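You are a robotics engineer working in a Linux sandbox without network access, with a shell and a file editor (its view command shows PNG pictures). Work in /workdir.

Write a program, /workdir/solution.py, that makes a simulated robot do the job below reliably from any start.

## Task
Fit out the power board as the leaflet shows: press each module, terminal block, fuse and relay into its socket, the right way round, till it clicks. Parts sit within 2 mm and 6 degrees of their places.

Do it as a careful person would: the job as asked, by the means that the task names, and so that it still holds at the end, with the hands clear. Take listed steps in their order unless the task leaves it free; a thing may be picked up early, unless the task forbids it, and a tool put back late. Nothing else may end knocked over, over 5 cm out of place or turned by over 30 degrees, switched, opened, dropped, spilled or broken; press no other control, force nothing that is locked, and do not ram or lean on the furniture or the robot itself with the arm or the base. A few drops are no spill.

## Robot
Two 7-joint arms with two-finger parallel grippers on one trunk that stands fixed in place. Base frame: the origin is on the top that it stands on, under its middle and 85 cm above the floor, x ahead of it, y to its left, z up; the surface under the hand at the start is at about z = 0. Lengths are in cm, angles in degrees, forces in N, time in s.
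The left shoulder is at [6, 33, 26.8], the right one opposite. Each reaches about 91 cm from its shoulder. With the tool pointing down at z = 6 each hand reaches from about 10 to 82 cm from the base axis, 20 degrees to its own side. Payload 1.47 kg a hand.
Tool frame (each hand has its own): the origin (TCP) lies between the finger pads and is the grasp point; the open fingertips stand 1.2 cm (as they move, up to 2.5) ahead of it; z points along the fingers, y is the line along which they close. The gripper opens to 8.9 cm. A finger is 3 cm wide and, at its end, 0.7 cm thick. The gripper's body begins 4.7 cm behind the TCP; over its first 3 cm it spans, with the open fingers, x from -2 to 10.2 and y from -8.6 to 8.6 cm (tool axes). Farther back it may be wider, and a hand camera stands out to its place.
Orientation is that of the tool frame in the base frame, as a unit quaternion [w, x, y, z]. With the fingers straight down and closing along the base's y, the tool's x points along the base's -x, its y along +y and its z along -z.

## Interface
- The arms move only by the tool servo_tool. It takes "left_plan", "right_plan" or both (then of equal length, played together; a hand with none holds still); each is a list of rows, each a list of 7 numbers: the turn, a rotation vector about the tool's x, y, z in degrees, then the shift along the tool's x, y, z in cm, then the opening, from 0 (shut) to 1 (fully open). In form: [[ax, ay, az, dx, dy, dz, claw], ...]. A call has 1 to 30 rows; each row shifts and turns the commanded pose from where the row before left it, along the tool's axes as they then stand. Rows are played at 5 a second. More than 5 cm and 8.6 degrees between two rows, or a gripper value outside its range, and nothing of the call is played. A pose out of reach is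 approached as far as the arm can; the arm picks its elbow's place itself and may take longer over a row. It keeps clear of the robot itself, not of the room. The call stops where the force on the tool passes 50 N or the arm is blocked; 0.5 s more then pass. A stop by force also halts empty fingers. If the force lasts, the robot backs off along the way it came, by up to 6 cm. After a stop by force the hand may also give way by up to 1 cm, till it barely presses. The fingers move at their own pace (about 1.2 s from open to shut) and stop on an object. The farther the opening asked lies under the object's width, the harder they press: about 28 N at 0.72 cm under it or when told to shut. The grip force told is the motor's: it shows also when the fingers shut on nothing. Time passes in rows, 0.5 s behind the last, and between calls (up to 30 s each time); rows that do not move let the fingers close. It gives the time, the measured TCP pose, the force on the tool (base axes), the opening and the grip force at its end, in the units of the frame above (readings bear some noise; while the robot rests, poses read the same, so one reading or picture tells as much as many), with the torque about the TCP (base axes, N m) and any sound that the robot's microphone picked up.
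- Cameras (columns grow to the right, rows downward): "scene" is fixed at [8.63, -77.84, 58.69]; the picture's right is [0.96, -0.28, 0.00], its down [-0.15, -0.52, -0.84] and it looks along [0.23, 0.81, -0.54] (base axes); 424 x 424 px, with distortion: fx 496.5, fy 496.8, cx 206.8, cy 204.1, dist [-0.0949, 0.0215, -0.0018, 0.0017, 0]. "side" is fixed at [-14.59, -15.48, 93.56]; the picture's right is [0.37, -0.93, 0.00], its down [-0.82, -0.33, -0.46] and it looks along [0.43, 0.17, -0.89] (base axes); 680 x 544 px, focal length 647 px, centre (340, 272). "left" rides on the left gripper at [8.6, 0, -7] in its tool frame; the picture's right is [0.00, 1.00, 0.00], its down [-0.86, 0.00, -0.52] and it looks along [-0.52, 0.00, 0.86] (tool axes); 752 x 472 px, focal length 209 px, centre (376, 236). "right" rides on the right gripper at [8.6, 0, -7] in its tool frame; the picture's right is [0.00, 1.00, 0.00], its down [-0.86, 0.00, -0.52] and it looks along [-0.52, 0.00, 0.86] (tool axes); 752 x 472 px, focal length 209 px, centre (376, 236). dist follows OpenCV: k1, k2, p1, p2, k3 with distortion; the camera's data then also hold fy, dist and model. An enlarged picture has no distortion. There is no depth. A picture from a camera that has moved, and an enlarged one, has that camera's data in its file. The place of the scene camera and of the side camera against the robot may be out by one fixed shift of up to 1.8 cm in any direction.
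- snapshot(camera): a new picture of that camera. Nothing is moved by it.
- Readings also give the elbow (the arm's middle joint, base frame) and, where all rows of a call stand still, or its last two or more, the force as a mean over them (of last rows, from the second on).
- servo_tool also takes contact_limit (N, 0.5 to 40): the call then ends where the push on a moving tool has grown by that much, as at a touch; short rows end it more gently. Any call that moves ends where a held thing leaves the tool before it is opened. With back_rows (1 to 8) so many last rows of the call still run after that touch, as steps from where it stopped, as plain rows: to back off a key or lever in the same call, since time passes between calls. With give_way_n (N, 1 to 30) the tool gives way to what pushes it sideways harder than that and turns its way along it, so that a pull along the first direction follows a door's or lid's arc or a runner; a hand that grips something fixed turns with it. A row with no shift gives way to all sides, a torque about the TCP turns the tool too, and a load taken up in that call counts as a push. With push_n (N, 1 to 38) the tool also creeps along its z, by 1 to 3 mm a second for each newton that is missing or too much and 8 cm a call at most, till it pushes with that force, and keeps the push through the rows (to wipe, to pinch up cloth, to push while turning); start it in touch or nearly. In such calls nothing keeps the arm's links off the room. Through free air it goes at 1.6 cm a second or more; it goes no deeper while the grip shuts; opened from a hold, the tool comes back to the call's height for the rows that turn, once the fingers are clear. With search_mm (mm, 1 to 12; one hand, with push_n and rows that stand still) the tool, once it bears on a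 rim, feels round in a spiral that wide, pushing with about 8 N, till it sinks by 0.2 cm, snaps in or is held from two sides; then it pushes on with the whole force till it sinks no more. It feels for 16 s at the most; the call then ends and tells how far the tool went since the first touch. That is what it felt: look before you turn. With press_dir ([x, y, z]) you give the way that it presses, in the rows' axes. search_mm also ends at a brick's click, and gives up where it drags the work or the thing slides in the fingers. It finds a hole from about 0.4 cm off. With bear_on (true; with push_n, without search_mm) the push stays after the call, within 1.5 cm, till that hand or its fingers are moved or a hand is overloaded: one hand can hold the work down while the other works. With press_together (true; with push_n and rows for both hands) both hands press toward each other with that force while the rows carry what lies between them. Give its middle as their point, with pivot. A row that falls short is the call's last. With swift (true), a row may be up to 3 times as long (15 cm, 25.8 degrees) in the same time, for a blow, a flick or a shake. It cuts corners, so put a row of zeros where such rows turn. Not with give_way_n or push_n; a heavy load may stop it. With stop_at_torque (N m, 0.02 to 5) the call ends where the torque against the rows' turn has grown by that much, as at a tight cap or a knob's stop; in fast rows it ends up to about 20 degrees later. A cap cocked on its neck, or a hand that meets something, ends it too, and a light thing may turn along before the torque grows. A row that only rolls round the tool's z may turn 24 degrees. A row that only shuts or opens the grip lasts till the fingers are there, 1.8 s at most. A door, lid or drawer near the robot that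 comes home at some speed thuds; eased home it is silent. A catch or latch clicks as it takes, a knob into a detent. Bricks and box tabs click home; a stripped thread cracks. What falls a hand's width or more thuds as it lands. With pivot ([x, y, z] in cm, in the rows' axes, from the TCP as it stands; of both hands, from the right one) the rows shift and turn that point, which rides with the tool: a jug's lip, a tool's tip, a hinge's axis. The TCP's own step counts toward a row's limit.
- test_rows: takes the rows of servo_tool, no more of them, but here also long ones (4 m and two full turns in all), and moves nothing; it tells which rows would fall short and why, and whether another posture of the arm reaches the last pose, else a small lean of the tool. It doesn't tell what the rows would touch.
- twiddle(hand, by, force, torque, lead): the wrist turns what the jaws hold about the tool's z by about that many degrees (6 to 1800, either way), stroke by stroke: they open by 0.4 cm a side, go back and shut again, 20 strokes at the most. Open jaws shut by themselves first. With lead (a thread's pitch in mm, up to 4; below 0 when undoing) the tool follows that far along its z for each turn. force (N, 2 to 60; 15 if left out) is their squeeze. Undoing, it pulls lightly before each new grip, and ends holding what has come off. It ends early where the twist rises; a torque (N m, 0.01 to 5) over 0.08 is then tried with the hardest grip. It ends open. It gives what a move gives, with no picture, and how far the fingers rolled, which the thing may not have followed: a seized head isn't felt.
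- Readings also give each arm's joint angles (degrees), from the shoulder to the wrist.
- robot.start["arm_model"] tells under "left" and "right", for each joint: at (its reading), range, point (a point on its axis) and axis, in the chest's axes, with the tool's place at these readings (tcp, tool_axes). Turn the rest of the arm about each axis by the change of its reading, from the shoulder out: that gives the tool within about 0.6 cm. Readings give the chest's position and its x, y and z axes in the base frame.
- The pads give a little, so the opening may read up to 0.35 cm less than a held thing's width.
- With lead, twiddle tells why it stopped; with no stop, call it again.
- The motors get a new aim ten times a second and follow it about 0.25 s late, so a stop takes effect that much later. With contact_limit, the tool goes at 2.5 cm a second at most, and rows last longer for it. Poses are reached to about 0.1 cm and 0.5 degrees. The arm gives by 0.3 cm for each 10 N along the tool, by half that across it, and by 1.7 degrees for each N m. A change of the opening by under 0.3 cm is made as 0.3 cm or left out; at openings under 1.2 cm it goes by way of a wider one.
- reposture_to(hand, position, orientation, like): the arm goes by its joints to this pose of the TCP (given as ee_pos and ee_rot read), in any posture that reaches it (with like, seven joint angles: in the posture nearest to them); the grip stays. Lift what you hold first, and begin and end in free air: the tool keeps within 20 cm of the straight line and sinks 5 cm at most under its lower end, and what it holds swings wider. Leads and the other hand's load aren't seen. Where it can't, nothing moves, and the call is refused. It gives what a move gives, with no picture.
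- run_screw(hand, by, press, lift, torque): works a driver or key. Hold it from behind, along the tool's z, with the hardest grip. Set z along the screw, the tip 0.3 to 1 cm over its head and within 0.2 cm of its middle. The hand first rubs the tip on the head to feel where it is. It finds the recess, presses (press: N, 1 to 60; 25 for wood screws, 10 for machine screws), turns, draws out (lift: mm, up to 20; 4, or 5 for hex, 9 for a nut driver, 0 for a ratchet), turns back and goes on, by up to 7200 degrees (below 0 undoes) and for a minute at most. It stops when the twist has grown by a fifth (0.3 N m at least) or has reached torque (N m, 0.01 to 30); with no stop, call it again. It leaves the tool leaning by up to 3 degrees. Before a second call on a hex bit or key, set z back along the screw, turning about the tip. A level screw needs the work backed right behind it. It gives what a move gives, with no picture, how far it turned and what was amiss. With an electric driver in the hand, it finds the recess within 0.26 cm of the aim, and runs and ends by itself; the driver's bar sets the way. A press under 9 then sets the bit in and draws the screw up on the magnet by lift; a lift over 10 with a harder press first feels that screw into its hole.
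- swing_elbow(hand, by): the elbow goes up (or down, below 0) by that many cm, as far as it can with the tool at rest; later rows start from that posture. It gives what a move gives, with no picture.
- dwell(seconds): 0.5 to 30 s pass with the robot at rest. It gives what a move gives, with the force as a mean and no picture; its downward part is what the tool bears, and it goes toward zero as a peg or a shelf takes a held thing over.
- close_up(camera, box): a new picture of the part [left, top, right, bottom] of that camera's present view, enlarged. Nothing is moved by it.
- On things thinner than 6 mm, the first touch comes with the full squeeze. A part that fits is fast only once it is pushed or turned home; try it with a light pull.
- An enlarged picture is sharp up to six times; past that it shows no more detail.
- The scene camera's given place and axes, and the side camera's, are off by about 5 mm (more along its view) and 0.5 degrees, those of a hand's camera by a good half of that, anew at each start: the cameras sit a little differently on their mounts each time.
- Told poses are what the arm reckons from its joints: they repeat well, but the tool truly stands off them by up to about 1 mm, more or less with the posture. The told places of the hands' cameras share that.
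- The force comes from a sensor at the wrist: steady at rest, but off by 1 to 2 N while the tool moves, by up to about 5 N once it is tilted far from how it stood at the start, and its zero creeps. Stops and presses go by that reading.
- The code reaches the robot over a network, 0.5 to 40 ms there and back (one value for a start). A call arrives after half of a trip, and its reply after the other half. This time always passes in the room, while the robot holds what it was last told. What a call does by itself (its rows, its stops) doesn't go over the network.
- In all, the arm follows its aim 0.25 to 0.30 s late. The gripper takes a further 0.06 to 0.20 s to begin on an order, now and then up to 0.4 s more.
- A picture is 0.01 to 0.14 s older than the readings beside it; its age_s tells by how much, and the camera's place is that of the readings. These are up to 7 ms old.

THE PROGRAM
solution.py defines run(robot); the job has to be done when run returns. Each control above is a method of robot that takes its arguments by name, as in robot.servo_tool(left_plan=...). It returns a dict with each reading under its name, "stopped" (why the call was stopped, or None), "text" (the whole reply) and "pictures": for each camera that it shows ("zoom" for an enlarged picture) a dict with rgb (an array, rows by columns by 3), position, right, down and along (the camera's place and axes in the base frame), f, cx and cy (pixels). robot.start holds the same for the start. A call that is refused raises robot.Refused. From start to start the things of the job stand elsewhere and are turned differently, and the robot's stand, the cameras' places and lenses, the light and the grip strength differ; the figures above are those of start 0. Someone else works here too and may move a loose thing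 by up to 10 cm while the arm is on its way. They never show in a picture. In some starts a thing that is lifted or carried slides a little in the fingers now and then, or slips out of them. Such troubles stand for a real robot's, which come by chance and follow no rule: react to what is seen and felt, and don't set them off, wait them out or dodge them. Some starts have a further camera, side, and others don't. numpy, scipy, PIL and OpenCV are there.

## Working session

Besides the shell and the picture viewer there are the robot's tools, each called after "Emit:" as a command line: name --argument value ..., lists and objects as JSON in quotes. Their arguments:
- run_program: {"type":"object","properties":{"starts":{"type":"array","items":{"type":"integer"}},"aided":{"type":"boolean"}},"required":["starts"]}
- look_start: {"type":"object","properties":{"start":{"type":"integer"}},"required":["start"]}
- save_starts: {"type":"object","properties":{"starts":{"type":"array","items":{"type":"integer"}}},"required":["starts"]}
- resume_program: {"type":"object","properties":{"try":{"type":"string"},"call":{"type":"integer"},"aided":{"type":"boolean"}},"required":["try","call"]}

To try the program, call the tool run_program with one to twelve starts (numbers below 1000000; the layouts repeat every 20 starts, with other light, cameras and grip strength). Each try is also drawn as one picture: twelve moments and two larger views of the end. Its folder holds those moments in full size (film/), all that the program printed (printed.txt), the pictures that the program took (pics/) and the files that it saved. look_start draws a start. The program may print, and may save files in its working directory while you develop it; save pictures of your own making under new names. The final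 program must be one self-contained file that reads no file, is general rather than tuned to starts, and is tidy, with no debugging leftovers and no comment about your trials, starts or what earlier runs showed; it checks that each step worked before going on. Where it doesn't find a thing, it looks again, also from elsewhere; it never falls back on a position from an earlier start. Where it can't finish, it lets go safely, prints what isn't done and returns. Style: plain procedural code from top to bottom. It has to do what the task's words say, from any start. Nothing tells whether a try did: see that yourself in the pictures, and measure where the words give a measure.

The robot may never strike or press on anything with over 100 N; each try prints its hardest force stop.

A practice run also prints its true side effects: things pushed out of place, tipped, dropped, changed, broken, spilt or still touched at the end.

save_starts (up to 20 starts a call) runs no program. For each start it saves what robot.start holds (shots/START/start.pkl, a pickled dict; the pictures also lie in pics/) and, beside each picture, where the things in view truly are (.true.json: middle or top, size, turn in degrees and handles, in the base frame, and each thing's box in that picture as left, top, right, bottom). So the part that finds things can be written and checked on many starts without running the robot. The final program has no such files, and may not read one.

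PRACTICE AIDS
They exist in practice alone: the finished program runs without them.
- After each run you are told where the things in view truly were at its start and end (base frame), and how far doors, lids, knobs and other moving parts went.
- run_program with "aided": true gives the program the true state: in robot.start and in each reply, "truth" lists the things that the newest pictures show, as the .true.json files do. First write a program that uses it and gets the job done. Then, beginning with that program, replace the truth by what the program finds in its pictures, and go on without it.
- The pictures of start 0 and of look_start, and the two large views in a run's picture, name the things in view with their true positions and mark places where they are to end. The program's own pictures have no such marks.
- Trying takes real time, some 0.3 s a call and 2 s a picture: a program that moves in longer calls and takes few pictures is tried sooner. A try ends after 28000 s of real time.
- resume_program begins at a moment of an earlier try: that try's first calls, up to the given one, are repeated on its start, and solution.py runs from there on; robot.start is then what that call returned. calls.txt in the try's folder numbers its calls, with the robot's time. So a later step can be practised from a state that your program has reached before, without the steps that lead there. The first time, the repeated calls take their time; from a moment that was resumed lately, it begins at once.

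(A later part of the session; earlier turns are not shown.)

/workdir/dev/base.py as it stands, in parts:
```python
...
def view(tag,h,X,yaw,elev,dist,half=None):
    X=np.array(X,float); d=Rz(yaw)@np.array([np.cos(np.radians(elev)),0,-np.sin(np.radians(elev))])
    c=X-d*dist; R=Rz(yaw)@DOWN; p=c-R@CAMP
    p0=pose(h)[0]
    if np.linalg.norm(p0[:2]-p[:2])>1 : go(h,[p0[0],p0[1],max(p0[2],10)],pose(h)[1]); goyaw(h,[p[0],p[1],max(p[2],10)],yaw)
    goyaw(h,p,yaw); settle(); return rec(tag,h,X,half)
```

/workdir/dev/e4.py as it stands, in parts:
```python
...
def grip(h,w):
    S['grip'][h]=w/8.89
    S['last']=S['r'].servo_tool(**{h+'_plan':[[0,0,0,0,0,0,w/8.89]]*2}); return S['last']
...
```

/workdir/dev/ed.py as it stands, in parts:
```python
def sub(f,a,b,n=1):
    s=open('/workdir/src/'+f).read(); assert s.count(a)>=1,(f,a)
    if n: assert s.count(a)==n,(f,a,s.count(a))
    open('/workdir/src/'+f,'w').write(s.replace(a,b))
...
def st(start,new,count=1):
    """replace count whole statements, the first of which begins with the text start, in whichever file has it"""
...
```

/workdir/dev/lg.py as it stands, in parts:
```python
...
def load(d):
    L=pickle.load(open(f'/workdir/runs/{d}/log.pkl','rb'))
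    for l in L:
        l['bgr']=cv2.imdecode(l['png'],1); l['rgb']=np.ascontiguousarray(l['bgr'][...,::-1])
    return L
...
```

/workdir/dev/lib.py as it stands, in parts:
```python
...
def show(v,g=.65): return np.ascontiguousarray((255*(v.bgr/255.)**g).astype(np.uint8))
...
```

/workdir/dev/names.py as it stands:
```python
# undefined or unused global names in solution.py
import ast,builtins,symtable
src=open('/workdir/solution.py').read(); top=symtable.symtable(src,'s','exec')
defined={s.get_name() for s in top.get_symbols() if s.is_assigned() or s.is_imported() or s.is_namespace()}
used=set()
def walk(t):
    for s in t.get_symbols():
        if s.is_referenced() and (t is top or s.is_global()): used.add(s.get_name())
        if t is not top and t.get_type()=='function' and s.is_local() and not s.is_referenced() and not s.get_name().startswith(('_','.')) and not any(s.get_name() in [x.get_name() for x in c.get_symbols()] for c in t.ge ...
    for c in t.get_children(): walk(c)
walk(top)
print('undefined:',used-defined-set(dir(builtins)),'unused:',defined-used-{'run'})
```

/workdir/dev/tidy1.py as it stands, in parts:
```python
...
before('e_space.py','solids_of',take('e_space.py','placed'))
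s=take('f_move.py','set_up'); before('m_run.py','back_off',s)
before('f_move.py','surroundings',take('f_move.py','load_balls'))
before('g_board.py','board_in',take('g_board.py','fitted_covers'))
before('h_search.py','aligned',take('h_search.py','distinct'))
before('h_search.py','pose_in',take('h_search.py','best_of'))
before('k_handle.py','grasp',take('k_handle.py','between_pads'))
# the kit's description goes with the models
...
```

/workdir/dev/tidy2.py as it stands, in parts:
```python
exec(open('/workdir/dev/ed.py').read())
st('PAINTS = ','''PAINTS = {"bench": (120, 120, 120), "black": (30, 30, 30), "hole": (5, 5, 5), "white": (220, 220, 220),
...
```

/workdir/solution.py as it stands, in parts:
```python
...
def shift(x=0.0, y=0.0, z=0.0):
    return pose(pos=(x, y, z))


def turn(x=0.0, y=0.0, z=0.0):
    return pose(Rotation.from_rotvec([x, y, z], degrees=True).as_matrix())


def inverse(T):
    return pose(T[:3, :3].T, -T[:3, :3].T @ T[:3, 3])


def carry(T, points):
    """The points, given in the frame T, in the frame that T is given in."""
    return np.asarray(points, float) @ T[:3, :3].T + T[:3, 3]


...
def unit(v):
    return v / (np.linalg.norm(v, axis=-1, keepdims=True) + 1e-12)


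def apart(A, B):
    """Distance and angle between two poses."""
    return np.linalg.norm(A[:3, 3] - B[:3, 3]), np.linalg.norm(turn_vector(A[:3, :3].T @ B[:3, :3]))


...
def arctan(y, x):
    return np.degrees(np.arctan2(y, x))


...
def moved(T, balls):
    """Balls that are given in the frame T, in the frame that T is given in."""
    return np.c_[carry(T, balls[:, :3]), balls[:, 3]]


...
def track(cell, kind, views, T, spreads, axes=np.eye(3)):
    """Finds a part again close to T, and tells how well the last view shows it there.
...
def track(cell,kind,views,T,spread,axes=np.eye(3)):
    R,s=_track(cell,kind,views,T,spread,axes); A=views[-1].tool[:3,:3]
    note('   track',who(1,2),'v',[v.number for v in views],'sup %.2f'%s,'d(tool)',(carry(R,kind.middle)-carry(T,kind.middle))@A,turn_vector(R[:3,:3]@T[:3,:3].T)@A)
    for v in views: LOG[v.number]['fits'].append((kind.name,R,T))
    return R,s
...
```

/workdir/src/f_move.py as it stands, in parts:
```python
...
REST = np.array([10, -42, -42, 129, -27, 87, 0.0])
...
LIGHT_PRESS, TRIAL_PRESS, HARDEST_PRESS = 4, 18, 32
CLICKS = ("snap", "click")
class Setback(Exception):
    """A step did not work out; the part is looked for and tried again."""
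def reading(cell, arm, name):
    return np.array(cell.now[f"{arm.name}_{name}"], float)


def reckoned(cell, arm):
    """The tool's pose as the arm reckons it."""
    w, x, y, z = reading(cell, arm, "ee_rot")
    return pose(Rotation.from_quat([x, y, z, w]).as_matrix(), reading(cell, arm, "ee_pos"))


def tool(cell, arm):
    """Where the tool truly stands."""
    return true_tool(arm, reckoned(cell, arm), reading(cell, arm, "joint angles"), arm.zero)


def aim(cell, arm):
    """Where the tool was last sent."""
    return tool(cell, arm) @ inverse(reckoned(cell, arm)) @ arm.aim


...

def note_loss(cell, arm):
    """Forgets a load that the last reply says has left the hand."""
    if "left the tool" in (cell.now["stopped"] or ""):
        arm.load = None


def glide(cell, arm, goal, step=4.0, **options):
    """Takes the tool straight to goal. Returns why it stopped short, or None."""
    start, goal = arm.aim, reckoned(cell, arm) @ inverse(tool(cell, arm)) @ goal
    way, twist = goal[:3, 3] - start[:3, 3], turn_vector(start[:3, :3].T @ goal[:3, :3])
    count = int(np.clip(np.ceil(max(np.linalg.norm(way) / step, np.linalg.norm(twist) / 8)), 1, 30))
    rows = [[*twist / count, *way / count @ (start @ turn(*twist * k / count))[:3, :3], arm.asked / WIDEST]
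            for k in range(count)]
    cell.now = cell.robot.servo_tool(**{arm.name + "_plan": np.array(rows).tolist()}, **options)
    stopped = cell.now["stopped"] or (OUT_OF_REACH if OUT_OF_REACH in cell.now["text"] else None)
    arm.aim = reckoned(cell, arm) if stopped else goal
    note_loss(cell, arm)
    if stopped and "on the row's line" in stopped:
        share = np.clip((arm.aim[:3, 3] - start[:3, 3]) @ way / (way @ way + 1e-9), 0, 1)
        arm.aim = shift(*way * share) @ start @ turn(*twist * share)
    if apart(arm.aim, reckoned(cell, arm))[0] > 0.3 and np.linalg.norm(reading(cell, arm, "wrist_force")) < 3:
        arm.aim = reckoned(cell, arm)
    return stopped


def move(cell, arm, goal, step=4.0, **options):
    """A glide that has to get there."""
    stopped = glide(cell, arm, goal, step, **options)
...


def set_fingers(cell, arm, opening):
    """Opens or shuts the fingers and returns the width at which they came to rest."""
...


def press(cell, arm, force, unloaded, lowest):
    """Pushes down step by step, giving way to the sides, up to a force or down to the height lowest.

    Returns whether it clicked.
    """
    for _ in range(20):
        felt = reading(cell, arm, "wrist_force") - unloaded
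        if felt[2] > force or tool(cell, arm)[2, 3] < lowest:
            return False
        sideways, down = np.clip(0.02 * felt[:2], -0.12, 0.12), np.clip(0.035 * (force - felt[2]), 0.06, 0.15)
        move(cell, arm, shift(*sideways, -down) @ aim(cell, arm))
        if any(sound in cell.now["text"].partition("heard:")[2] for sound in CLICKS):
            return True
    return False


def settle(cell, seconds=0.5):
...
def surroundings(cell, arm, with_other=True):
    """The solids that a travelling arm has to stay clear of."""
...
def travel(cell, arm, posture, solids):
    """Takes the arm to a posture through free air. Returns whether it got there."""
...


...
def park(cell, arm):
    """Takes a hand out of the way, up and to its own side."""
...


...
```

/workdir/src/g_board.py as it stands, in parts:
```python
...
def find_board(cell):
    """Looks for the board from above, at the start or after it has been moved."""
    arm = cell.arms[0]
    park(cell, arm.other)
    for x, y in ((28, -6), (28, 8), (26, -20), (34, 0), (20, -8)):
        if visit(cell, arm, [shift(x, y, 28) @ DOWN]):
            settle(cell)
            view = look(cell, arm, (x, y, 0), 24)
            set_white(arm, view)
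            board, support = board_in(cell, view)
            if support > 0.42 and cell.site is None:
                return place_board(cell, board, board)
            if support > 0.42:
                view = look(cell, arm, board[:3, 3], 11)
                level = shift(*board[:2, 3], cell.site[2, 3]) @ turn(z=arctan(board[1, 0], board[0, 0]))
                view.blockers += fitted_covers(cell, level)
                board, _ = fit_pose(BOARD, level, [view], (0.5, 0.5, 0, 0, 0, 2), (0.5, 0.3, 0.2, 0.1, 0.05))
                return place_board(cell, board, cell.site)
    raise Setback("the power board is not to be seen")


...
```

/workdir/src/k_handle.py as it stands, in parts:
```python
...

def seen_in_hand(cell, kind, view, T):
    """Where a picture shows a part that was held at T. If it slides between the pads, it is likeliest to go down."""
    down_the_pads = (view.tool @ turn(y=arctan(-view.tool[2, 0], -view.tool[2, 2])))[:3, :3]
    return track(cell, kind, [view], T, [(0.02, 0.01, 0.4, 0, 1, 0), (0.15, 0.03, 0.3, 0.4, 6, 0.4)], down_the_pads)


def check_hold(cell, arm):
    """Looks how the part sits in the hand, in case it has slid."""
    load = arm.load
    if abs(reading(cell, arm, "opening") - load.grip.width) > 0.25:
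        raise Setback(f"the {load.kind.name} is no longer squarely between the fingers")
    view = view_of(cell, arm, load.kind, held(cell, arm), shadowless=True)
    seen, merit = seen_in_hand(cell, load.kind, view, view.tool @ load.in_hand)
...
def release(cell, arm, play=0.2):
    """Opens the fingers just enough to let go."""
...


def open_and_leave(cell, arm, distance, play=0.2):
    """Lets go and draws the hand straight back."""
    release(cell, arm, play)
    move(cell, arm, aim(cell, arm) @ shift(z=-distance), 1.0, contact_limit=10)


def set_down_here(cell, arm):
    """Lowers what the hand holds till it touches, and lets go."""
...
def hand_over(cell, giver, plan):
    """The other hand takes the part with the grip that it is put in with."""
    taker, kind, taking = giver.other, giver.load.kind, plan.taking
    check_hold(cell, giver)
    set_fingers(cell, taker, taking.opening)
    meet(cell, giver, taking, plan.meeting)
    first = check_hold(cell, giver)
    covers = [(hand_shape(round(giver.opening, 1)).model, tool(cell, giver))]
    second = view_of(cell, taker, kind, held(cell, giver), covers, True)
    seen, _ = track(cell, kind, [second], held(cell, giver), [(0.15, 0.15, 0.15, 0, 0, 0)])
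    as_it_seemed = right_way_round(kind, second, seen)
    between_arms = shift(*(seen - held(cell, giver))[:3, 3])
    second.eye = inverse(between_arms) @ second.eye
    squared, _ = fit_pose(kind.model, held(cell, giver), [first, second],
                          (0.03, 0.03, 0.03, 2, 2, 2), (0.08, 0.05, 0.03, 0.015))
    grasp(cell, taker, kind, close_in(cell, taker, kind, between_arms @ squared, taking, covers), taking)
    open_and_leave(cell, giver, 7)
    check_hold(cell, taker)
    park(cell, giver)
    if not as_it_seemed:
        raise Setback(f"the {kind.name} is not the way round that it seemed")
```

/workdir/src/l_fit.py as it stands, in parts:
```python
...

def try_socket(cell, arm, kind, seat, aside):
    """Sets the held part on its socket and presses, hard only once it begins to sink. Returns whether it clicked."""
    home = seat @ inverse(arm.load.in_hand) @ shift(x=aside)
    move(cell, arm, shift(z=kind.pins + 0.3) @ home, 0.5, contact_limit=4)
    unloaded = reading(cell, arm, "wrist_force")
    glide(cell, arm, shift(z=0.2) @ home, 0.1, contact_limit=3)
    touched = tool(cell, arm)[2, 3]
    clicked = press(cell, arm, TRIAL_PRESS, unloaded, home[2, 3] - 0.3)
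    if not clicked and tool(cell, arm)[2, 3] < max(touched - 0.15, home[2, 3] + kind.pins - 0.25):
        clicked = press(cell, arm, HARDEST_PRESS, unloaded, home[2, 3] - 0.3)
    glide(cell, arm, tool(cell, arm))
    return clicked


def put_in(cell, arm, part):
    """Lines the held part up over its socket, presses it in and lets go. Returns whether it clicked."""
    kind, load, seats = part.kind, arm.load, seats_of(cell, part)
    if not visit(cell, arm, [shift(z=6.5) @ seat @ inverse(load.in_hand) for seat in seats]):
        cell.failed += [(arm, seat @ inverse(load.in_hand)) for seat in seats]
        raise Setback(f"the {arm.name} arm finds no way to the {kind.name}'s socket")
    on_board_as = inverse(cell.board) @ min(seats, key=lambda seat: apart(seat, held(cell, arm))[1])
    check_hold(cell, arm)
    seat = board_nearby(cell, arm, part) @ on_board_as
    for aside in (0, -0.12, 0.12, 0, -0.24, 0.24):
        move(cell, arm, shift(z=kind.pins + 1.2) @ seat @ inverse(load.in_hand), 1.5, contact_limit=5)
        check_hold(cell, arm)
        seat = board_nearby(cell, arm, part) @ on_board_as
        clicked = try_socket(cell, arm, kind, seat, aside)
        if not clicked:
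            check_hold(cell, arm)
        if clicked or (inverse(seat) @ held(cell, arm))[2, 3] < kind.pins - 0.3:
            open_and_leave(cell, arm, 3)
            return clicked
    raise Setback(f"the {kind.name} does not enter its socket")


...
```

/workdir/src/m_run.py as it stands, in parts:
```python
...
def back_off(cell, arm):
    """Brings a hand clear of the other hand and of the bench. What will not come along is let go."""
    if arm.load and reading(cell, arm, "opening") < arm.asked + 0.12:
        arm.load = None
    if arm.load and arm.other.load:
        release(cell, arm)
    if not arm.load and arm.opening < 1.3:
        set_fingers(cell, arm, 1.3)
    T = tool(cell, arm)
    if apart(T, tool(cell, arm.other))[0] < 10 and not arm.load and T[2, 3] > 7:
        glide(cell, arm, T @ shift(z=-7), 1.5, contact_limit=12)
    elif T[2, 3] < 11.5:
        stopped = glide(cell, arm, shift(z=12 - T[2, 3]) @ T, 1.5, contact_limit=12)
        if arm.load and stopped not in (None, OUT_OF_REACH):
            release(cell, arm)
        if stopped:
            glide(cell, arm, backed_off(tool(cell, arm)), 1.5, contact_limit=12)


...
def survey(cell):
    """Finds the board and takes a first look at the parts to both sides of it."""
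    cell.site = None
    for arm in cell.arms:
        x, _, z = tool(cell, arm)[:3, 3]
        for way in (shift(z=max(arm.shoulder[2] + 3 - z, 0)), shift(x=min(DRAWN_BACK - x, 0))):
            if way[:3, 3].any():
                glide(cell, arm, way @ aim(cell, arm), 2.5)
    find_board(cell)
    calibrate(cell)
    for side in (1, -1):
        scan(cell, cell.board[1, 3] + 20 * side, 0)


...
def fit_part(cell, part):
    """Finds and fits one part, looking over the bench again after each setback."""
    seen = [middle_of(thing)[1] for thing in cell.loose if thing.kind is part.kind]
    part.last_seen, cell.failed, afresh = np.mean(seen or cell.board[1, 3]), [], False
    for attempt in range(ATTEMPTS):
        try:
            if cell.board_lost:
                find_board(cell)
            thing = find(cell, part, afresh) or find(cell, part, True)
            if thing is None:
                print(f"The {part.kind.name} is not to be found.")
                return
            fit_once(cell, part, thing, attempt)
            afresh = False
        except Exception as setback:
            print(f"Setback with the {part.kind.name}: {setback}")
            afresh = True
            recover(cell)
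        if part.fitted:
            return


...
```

```bash
cd /workdir && python3 - <<'E'
exec(open('/workdir/dev/ed.py').read())
st('def note_loss','''def note_loss(cell, arm):
    """Forgets a load that has left the hand, as the last reply or the fingers' opening tells. Returns that news."""
    if arm.load and ("left the tool" in (cell.now["stopped"] or "") or reading(cell, arm, "opening") < arm.asked + 0.12):
        kind, arm.load = arm.load.kind, None
        return f"the {kind.name} has left the fingers"
    return None''')
sub('f_move.py','''    if arm.load and ("left the tool" in (cell.now["stopped"] or "") or reading(cell, arm, "opening") < arm.asked + 0.12):
''','''    shut_on_nothing = reading(cell, arm, "opening") < arm.asked + 0.12
    if arm.load and (shut_on_nothing or "left the tool" in (cell.now["stopped"] or "")):
''')
sub('f_move.py','''else goal
    note_loss(cell, arm)
''','''else goal
''')
sub('f_move.py','''        arm.aim = reckoned(cell, arm)
    return stopped
''','''        arm.aim = reckoned(cell, arm)
    return note_loss(cell, arm) or stopped
''')
sub('f_move.py','''    note_loss(cell, arm)
    if cell.now["stopped"]:
        raise Setback(f"the {arm.name} arm was stopped on its way: {cell.now['stopped']}")
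''','''    stopped = note_loss(cell, arm) or cell.now["stopped"]
    if stopped:
        raise Setback(f"the {arm.name} arm was stopped on its way: {stopped}")
''')
st('def press(cell','''def press(cell, arm, force, unloaded, lowest):
    """Pushes down step by step, giving way to the sides, up to a force or down to the height lowest.

    Returns whether it clicked. It leaves off where the tool strays sideways, as on a part that tips over.
    """
    start = tool(cell, arm)[:3, 3]
    for _ in range(20):
        felt, place = reading(cell, arm, "wrist_force") - unloaded, tool(cell, arm)[:3, 3]
        if felt[2] > force or place[2] < lowest or np.linalg.norm((place - start)[:2]) > 0.3:
            return False
        sideways, down = np.clip(0.02 * felt[:2], -0.12, 0.12), np.clip(0.035 * (force - felt[2]), 0.06, 0.15)
        stopped = glide(cell, arm, shift(*sideways, -down) @ aim(cell, arm))
        clicked = any(sound in cell.now["text"].partition("heard:")[2] for sound in CLICKS)
        if clicked or stopped:
            return clicked
    return False''')
sub('m_run.py','''    if arm.load and reading(cell, arm, "opening") < arm.asked + 0.12:
        arm.load = None
''','''    note_loss(cell, arm)
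''')
st('def seen_in_hand','''def seen_in_hand(cell, kind, view, T):
    """Where a picture shows a part that was held at T, and how well.

    If it slides between the pads, it is likeliest to go down. A shift along the line of sight alone does not show.
    """
    down_the_pads = (view.tool @ turn(y=arctan(-view.tool[2, 0], -view.tool[2, 2])))[:3, :3]
    slides = [(0.02, 0.01, 0.4, 0, 1, 0), (0.15, 0.03, 0.3, 0.4, 6, 0.4)]
    seen, merit = track(cell, kind, [view], T, slides, down_the_pads)
    sight, slide = unit(carry(T, kind.middle) - view.eye[:3, 3]), carry(seen, kind.middle) - carry(T, kind.middle)
    if np.linalg.norm(np.cross(slide, sight)) < 0.3 * np.linalg.norm(slide):
        seen = shift(*-(slide @ sight) * sight) @ seen
    return seen, merit''')
st('def open_and_leave','''def open_and_leave(cell, arm, distance, play=0.2):
    """Lets go and draws the hand straight back."""
    release(cell, arm, play)
    goal = aim(cell, arm) @ shift(z=-distance)
    stopped = glide(cell, arm, goal, 1.0, contact_limit=10)
    if stopped and apart(goal, tool(cell, arm))[0] > distance / 3:
        raise Setback(f"the {arm.name} hand does not get clear of the part: {stopped}")''')
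sub('k_handle.py','''    check_hold(cell, taker)
    park(cell, giver)
''','''    check_hold(cell, taker)
    travel(cell, giver, REST, surroundings(cell, giver))
''')
st('def try_socket','''def try_socket(cell, arm, kind, seat, aside):
    """Sets the held part on its socket and presses, hard only once it begins to sink. Returns whether it clicked."""
    home, clicked = seat @ inverse(arm.load.in_hand) @ shift(x=aside), False
    move(cell, arm, shift(z=kind.pins + 0.3) @ home, 0.5, contact_limit=4)
    unloaded = reading(cell, arm, "wrist_force")
    glide(cell, arm, shift(z=0.2) @ home, 0.1, contact_limit=3)
    touched = tool(cell, arm)
    if arm.load:
        clicked = press(cell, arm, TRIAL_PRESS, unloaded, home[2, 3] - 0.3)
    sinks = tool(cell, arm)[2, 3] < max(touched[2, 3] - 0.15, home[2, 3] + kind.pins - 0.25)
    strays = np.linalg.norm((tool(cell, arm) - touched)[:2, 3]) > 0.3
    if arm.load and not clicked and sinks and not strays:
        clicked = press(cell, arm, HARDEST_PRESS, unloaded, home[2, 3] - 0.3)
    glide(cell, arm, tool(cell, arm))
    return clicked''')
sub('l_fit.py','''    on_board_as = inverse(cell.board)''','''    park(cell, arm.other)
    on_board_as = inverse(cell.board)''')
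sub('l_fit.py','''        clicked = try_socket(cell, arm, kind, seat, aside)
''','''        clicked = try_socket(cell, arm, kind, seat, aside)
        if arm.load is None:
            move(cell, arm, shift(z=3) @ aim(cell, arm), 1.0)
            set_fingers(cell, arm, load.grip.opening)
            return clicked
''')
sub('g_board.py','''    raise Setback("the power board is not to be seen")''','''    if cell.board_lost:
        raise Setback("the power board is not to be seen")''')
sub('g_board.py','at the start or after it has been moved.','at the start or when it may have been moved.')
sub('m_run.py','            if cell.board_lost:\n','            if afresh or cell.board_lost:\n')
sub('m_run.py','    cell.site = None\n','    cell.site, cell.board_lost = None, True\n')
E
./mk.sh | grep -v "unused local"; awk 'length>120' solution.py; python3 dev/lint.py | tail -n +2; grep -n "def find_board" -A24 src/g_board.py; grep -n "note_loss\|arm.asked" src/*.py
```

```text
2354 solution.py
imports
undefined: set() unused: {'terminal_blocks', 'edge_colour', 'inner', 'fuse_blocks'}
68:def find_board(cell):
69-    """Looks for the board from above, at the start or when it may have been moved."""
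70-    arm = cell.arms[0]
71-    park(cell, arm.other)
72-    for x, y in ((28, -6), (28, 8), (26, -20), (34, 0), (20, -8)):
73-        if visit(cell, arm, [shift(x, y, 28) @ DOWN]):
74-            settle(cell)
75-            view = look(cell, arm, (x, y, 0), 24)
76-            set_white(arm, view)
77-            board, support = board_in(cell, view)
78-            if support > 0.42 and cell.site is None:
79-                return place_board(cell, board, board)
80-            if support > 0.42:
81-                view = look(cell, arm, board[:3, 3], 11)
82-                level = shift(*board[:2, 3], cell.site[2, 3]) @ turn(z=arctan(board[1, 0], board[0, 0]))
83-                view.blockers += fitted_covers(cell, level)
84-                board, _ = fit_pose(BOARD, level, [view], (0.5, 0.5, 0, 0, 0, 2), (0.5, 0.3, 0.2, 0.1, 0.05))
85-                return place_board(cell, board, cell.site)
86-    if cell.board_lost:
87-        raise Setback("the power board is not to be seen")
88-
89-
90-def board_about(view, guess):
91-    """The board's pose in a picture by a camera that may sit a good way off its told place, and the support for it."""
92-    fits = []
src/f_move.py:41:def note_loss(cell, arm):
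src/f_move.py:43:    shut_on_nothing = reading(cell, arm, "opening") < arm.asked + 0.12
src/f_move.py:55:    rows = [[*twist / count, *way / count @ (start @ turn(*twist * k / count))[:3, :3], arm.asked / WIDEST]
src/f_move.py:65:    return note_loss(cell, arm) or stopped
src/f_move.py:77:    arm.asked = float(np.clip(opening, 0, WIDEST))
src/f_move.py:78:    cell.now = cell.robot.servo_tool(**{arm.name + "_plan": [[0, 0, 0, 0, 0, 0, arm.asked / WIDEST]]})
src/f_move.py:225:    stopped = note_loss(cell, arm) or cell.now["stopped"]
src/m_run.py:25:    note_loss(cell, arm)
```

```bash
cd /workdir && ls && cat mk.sh && wc -l src/*.py && ls dev | head -80
```

```text
__pycache__
bak
dev
dv.sh
mk.sh
pics
runs
shots
solution.py
src
start0
tr.py
#!/bin/bash
# usage: mk.sh [dev files to append]
cd /workdir; cat src/[a-z]_*.py > solution.py; for f in "$@"; do echo >> solution.py; cat dev/$f >> solution.py; done; python3 -m py_compile solution.py && wc -l solution.py
mkdir -p /tmp/imp && cd /tmp/imp && python3 -c "import runpy; runpy.run_path('/workdir/solution.py'); print('imports')" && python3 /workdir/dev/names.py
    54 src/a_head.py
    63 src/b_models.py
   126 src/b_models2.py
   157 src/c_fit.py
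    76 src/d_arm.py
   169 src/e_space.py
   299 src/f_move.py
   151 src/g_board.py
   244 src/h_search.py
   166 src/i_find.py
   340 src/j_plan.py
   241 src/k_handle.py
   107 src/l_fit.py
   161 src/m_run.py
  2354 total
ba.py
ba2.py
base.py
boards.py
cams005.pkl
devlog.py
devrun.py
drops.py
e1.py
e2.py
e3.py
e4.py
ed.py
fb.py
fcases.py
fp.py
he.py
he006.pkl
hist.py
ins.py
lg.py
lib.py
lint.py
mont.py
names.py
ov.py
pfit.py
pinches.py
rp.py
sheet.py
t_73.py
t_arm.py
t_board.py
t_boards.py
t_body.py
t_br.py
t_bs.py
t_c64.py
t_cal.py
t_cal2.py
t_cal3.py
t_col.py
t_cross.py
t_dist.py
t_dr.py
t_drag.py
t_drag2.py
t_drag3.py
t_drift.py
t_f1.py
t_f2.py
t_first.py
t_first2.py
t_fk.py
t_flat.py
t_hold.py
t_ik.py
t_meet.py
t_p2.py
t_plan.py
t_pose.py
t_put.py
t_ref.py
t_same.py
t_sc.py
t_slide.py
t_spots.py
t_stress.py
t_sv.py
t_touch.py
t_truth.py
t_tuck.py
t_way.py
t_way2.py
t_why.py
tidy1.py
tidy2.py
vw.py
wrap.py
x1.py
```

```bash
cd /workdir && cat src/l_fit.py src/m_run.py
```

```text
# ---------------------------------------- putting a part in


def board_nearby(cell, arm, part):
    """The board's pose as this arm has it in its present posture; the board has a little play in its brackets."""
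    view = look(cell, arm, carry(cell.board, part.seat[:3, 3]), 6.5)
    view.blockers += fitted_covers(cell, cell.board)
    view.blockers.append((part.kind.model, held(cell, arm) if arm.load else cell.board @ part.seat))
    board, support = fit_pose(BOARD, cell.board, [view], (0.1, 0.1, 0.05, 0.05, 0.05, 0.3),
                              (0.25, 0.15, 0.1, 0.06, 0.03), cell.board @ part.seat)
    if support < 0.22:
        cell.board_lost = True
        raise Setback("the power board is not where it was")
    return board


def try_socket(cell, arm, kind, seat, aside):
    """Sets the held part on its socket and presses, hard only once it begins to sink. Returns whether it clicked."""
    home, clicked = seat @ inverse(arm.load.in_hand) @ shift(x=aside), False
    move(cell, arm, shift(z=kind.pins + 0.3) @ home, 0.5, contact_limit=4)
    unloaded = reading(cell, arm, "wrist_force")
    glide(cell, arm, shift(z=0.2) @ home, 0.1, contact_limit=3)
    touched = tool(cell, arm)
    if arm.load:
        clicked = press(cell, arm, TRIAL_PRESS, unloaded, home[2, 3] - 0.3)
    sinks = tool(cell, arm)[2, 3] < max(touched[2, 3] - 0.15, home[2, 3] + kind.pins - 0.25)
    strays = np.linalg.norm((tool(cell, arm) - touched)[:2, 3]) > 0.3
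    if arm.load and not clicked and sinks and not strays:
        clicked = press(cell, arm, HARDEST_PRESS, unloaded, home[2, 3] - 0.3)
    glide(cell, arm, tool(cell, arm))
    return clicked


def put_in(cell, arm, part):
    """Lines the held part up over its socket, presses it in and lets go. Returns whether it clicked."""
    kind, load, seats = part.kind, arm.load, seats_of(cell, part)
    if not visit(cell, arm, [shift(z=6.5) @ seat @ inverse(load.in_hand) for seat in seats]):
        cell.failed += [(arm, seat @ inverse(load.in_hand)) for seat in seats]
        raise Setback(f"the {arm.name} arm finds no way to the {kind.name}'s socket")
    park(cell, arm.other)
    on_board_as = inverse(cell.board) @ min(seats, key=lambda seat: apart(seat, held(cell, arm))[1])
    check_hold(cell, arm)
    seat = board_nearby(cell, arm, part) @ on_board_as
    for aside in (0, -0.12, 0.12, 0, -0.24, 0.24):
        move(cell, arm, shift(z=kind.pins + 1.2) @ seat @ inverse(load.in_hand), 1.5, contact_limit=5)
        check_hold(cell, arm)
        seat = board_nearby(cell, arm, part) @ on_board_as
        clicked = try_socket(cell, arm, kind, seat, aside)
        if arm.load is None:
            move(cell, arm, shift(z=3) @ aim(cell, arm), 1.0)
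            set_fingers(cell, arm, load.grip.opening)
            return clicked
        if not clicked:
            check_hold(cell, arm)
        if clicked or (inverse(seat) @ held(cell, arm))[2, 3] < kind.pins - 0.3:
            open_and_leave(cell, arm, 3)
            return clicked
    raise Setback(f"the {kind.name} does not enter its socket")


def standing_in_socket(cell, arm, part):
    """Looks at the socket. Returns the part's pose there against its seat, or None if it is not seen to stand in it."""
    settle(cell)
    board, kind = board_nearby(cell, arm, part), part.kind
    view = view_of(cell, arm, kind, board @ part.seat, [(BOARD, board)] + fitted_covers(cell, board))
    fits = [track(cell, kind, [view], board @ part.seat @ shift(z=height), [(0.02, 0.02, 0.15, 2, 2, 1)], board[:3, :3])
            for height in (0, 0.7 * kind.pins)]
    lens = evidence_about(view, carry(board @ part.seat, kind.middle))
    T, merit = max(fits, key=lambda fit: exact_score(kind, lens, fit[0])[0])
    return inverse(board @ part.seat) @ T if merit > 0.15 else None


def press_from_above(cell, arm, part):
    """Presses a part that stands in its socket home with the shut fingertips. Returns whether it clicked."""
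    kind, seat = part.kind, cell.board @ part.seat
    move(cell, arm, shift(z=4) @ aim(cell, arm))
    set_fingers(cell, arm, 0)
    solids = np.concatenate([fixed_solids(cell), placed(seat, kind.solids)])
    homes = [seat @ shift(z=kind.top + fingertip(0)) @ turn(z=yaw) @ DOWN for yaw in range(0, 360, 90)]
    homes = [T for T in homes if gaps(moved(T, hand_shape(0.0).tips), solids).min() > -0.05
             and cost_at(cell, arm, T, 0, solids)[0] < np.inf]
    if not visit(cell, arm, [shift(z=6.5) @ T for T in homes]):
        raise Setback(f"the {arm.name} hand finds no way to press on the {kind.name}")
    settle(cell)
    home = board_nearby(cell, arm, part) @ inverse(cell.board) @ min(homes, key=lambda T: apart(T, tool(cell, arm))[1])
    move(cell, arm, shift(z=kind.pins + 0.5) @ home, 1.0, contact_limit=4)
    unloaded = reading(cell, arm, "wrist_force")
    glide(cell, arm, home, 0.1, contact_limit=3)
    clicked = press(cell, arm, HARDEST_PRESS, unloaded, home[2, 3] - 0.3)
    move(cell, arm, shift(z=3) @ tool(cell, arm), 1.0)
    set_fingers(cell, arm, 3.5)
    return clicked


def see_home(cell, arm, part, clicked):
    """Makes sure that the part is home, and presses it once more if it did not click."""
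    part.fitted = clicked
    if not clicked and standing_in_socket(cell, arm, part) is not None:
        part.fitted = press_from_above(cell, arm, part)
    if not part.fitted:
        standing = standing_in_socket(cell, arm, part)
        part.fitted = standing is not None and standing[2, 3] < 0.12
    move(cell, arm, shift(z=4.5) @ aim(cell, arm))
    if not part.fitted:
        raise Setback(f"the {part.kind.name} did not go home")


# ---------------------------------------- the job

ATTEMPTS = 16


def set_up(robot):
    """The record of all that is known about the robot and the bench."""
    cell = Record(robot=robot, now=robot.start, arms=[], site=None, board=None, board_lost=True,
                  bench=unseen_bench_solids(), parts=parts_list(), loose=[], failed=[], random=np.random.default_rng(0))
    for name, side in (("right", -1), ("left", 1)):
        model = robot.start["arm_model"][name]
        arm = Record(name=name, side=side, shoulder=np.add(model["point"][1], robot.start["chest position"]),
                     signs=np.array([round(model["axis"][0][2]), 1] * 4)[:7], opening=WIDEST, asked=WIDEST, load=None,
                     mount=NOMINAL_MOUNT, zero=np.zeros(7), white=np.ones(3))
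        arm.aim, arm.at_rest = reckoned(cell, arm), arm_solids(arm, REST, WIDEST)
        arm.eye_bias = told_tool(robot.start["pictures"][name])[:3, 3] - arm.aim[:3, 3]
        cell.arms.append(arm)
    cell.arms[0].other, cell.arms[1].other = cell.arms[::-1]
    cell.stand, cell.berth = stand_solids(cell.arms), berth_solids(cell.arms)
    return cell


def back_off(cell, arm):
    """Brings a hand clear of the other hand and of the bench. What will not come along is let go."""
    note_loss(cell, arm)
    if arm.load and arm.other.load:
        release(cell, arm)
    if not arm.load and arm.opening < 1.3:
        set_fingers(cell, arm, 1.3)
    T = tool(cell, arm)
    if apart(T, tool(cell, arm.other))[0] < 10 and not arm.load and T[2, 3] > 7:
        glide(cell, arm, T @ shift(z=-7), 1.5, contact_limit=12)
    elif T[2, 3] < 11.5:
        stopped = glide(cell, arm, shift(z=12 - T[2, 3]) @ T, 1.5, contact_limit=12)
        if arm.load and stopped not in (None, OUT_OF_REACH):
            release(cell, arm)
        if stopped:
            glide(cell, arm, backed_off(tool(cell, arm)), 1.5, contact_limit=12)


def recover(cell):
    """Leaves both hands empty and clear after a setback. What one of them still holds is put down in the open."""
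    for lay_down in (put_down, put_down, set_down_here):
        try:
            settle(cell, 1.5)
            for arm in sorted(cell.arms, key=lambda arm: arm.load is not None):
                back_off(cell, arm)
            for arm in cell.arms:
                if arm.load:
                    lay_down(cell, arm)
            return
        except Exception as setback:
            print(f"Setback while clearing the hands: {setback}")


def survey(cell):
    """Finds the board and takes a first look at the parts to both sides of it."""
    cell.site, cell.board_lost = None, True
    for arm in cell.arms:
        x, _, z = tool(cell, arm)[:3, 3]
        for way in (shift(z=max(arm.shoulder[2] + 3 - z, 0)), shift(x=min(DRAWN_BACK - x, 0))):
            if way[:3, 3].any():
                glide(cell, arm, way @ aim(cell, arm), 2.5)
    find_board(cell)
    calibrate(cell)
    for side in (1, -1):
        scan(cell, cell.board[1, 3] + 20 * side, 0)


def make_room(cell, thing):
    """Moves a neighbour that keeps the fingers from a part well away from it. Returns whether there was one to move."""
    other = in_the_way(cell, thing)
    other = other and inspect(cell, other)
    pinching = other and plan_pinch(cell, other)
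    if pinching:
        pick_up(cell, other, pinching, pinch)
        put_down(cell, pinching.arm, [middle_of(thing)])
    return bool(pinching)


def bring_out(cell, thing, stuck):
    """Makes a part that lies awkwardly easier to get at: lifts or slides it into the open, or moves its neighbour."""
    pinching, tucked = plan_pinch(cell, thing), way_from_under(cell, thing).any()
    sliding = None if pinching and tucked else plan_drag(cell, thing)
    if pinching and not (sliding and sliding.cost < pinching.cost):
        pick_up(cell, thing, pinching, pinch)
        return put_down(cell, pinching.arm)
    if (tucked or stuck or not sliding) and make_room(cell, thing):
        return
    if not sliding:
        raise Setback(f"neither hand can get at the {thing.kind.name}")
    drag(cell, thing, sliding)


def fit_once(cell, part, thing, attempt):
    """Fits the part, or else makes it easier to get at."""
    stuck = attempt % 3 == 2 and sum(np.linalg.norm(T[:3, 3] - middle_of(thing)) < 4.5 for _, T in cell.failed) > 1
    least_firmness = 0.1 if part.shifted else 0.2
    plan = None if stuck else plan_direct(cell, part, thing) or plan_handover(cell, part, thing, least_firmness)
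    if plan is None:
        part.shifted = True
        return bring_out(cell, thing, stuck)
    arm = plan.arm
    pick_up(cell, thing, plan)
    if plan.taking:
        hand_over(cell, arm, plan)
        arm = arm.other
    else:
        check_hold(cell, arm)
    see_home(cell, arm, part, put_in(cell, arm, part))


def fit_part(cell, part):
    """Finds and fits one part, looking over the bench again after each setback."""
    seen = [middle_of(thing)[1] for thing in cell.loose if thing.kind is part.kind]
    part.last_seen, cell.failed, afresh = np.mean(seen or cell.board[1, 3]), [], False
    for attempt in range(ATTEMPTS):
        try:
            if afresh or cell.board_lost:
                find_board(cell)
            thing = find(cell, part, afresh) or find(cell, part, True)
            if thing is None:
                print(f"The {part.kind.name} is not to be found.")
                return
            fit_once(cell, part, thing, attempt)
            afresh = False
        except Exception as setback:
            print(f"Setback with the {part.kind.name}: {setback}")
            afresh = True
            recover(cell)
        if part.fitted:
            return


def withdraw(cell):
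    """Takes both hands away from the bench."""
    for arm in cell.arms * 2:
        try:
            park(cell, arm)
        except Exception as setback:
            print(f"Setback while withdrawing: {setback}")
            recover(cell)


def run(robot):
    """Looks over the bench, fits the parts in order, comes back to any that are left, and tells how it went."""
    cell = set_up(robot)
    for _ in range(3):
        try:
            survey(cell)
            break
        except Exception as setback:
            print(f"Setback while looking over the bench: {setback}")
            cell.board = None
            recover(cell)
    for part in cell.parts * 2:
        if cell.board is not None and not part.fitted:
            fit_part(cell, part)
    withdraw(cell)
    missing = [part.kind.name for part in cell.parts if not part.fitted]
    print("Not done: " + ", ".join(missing) if missing else "All parts are in their sockets.")
```

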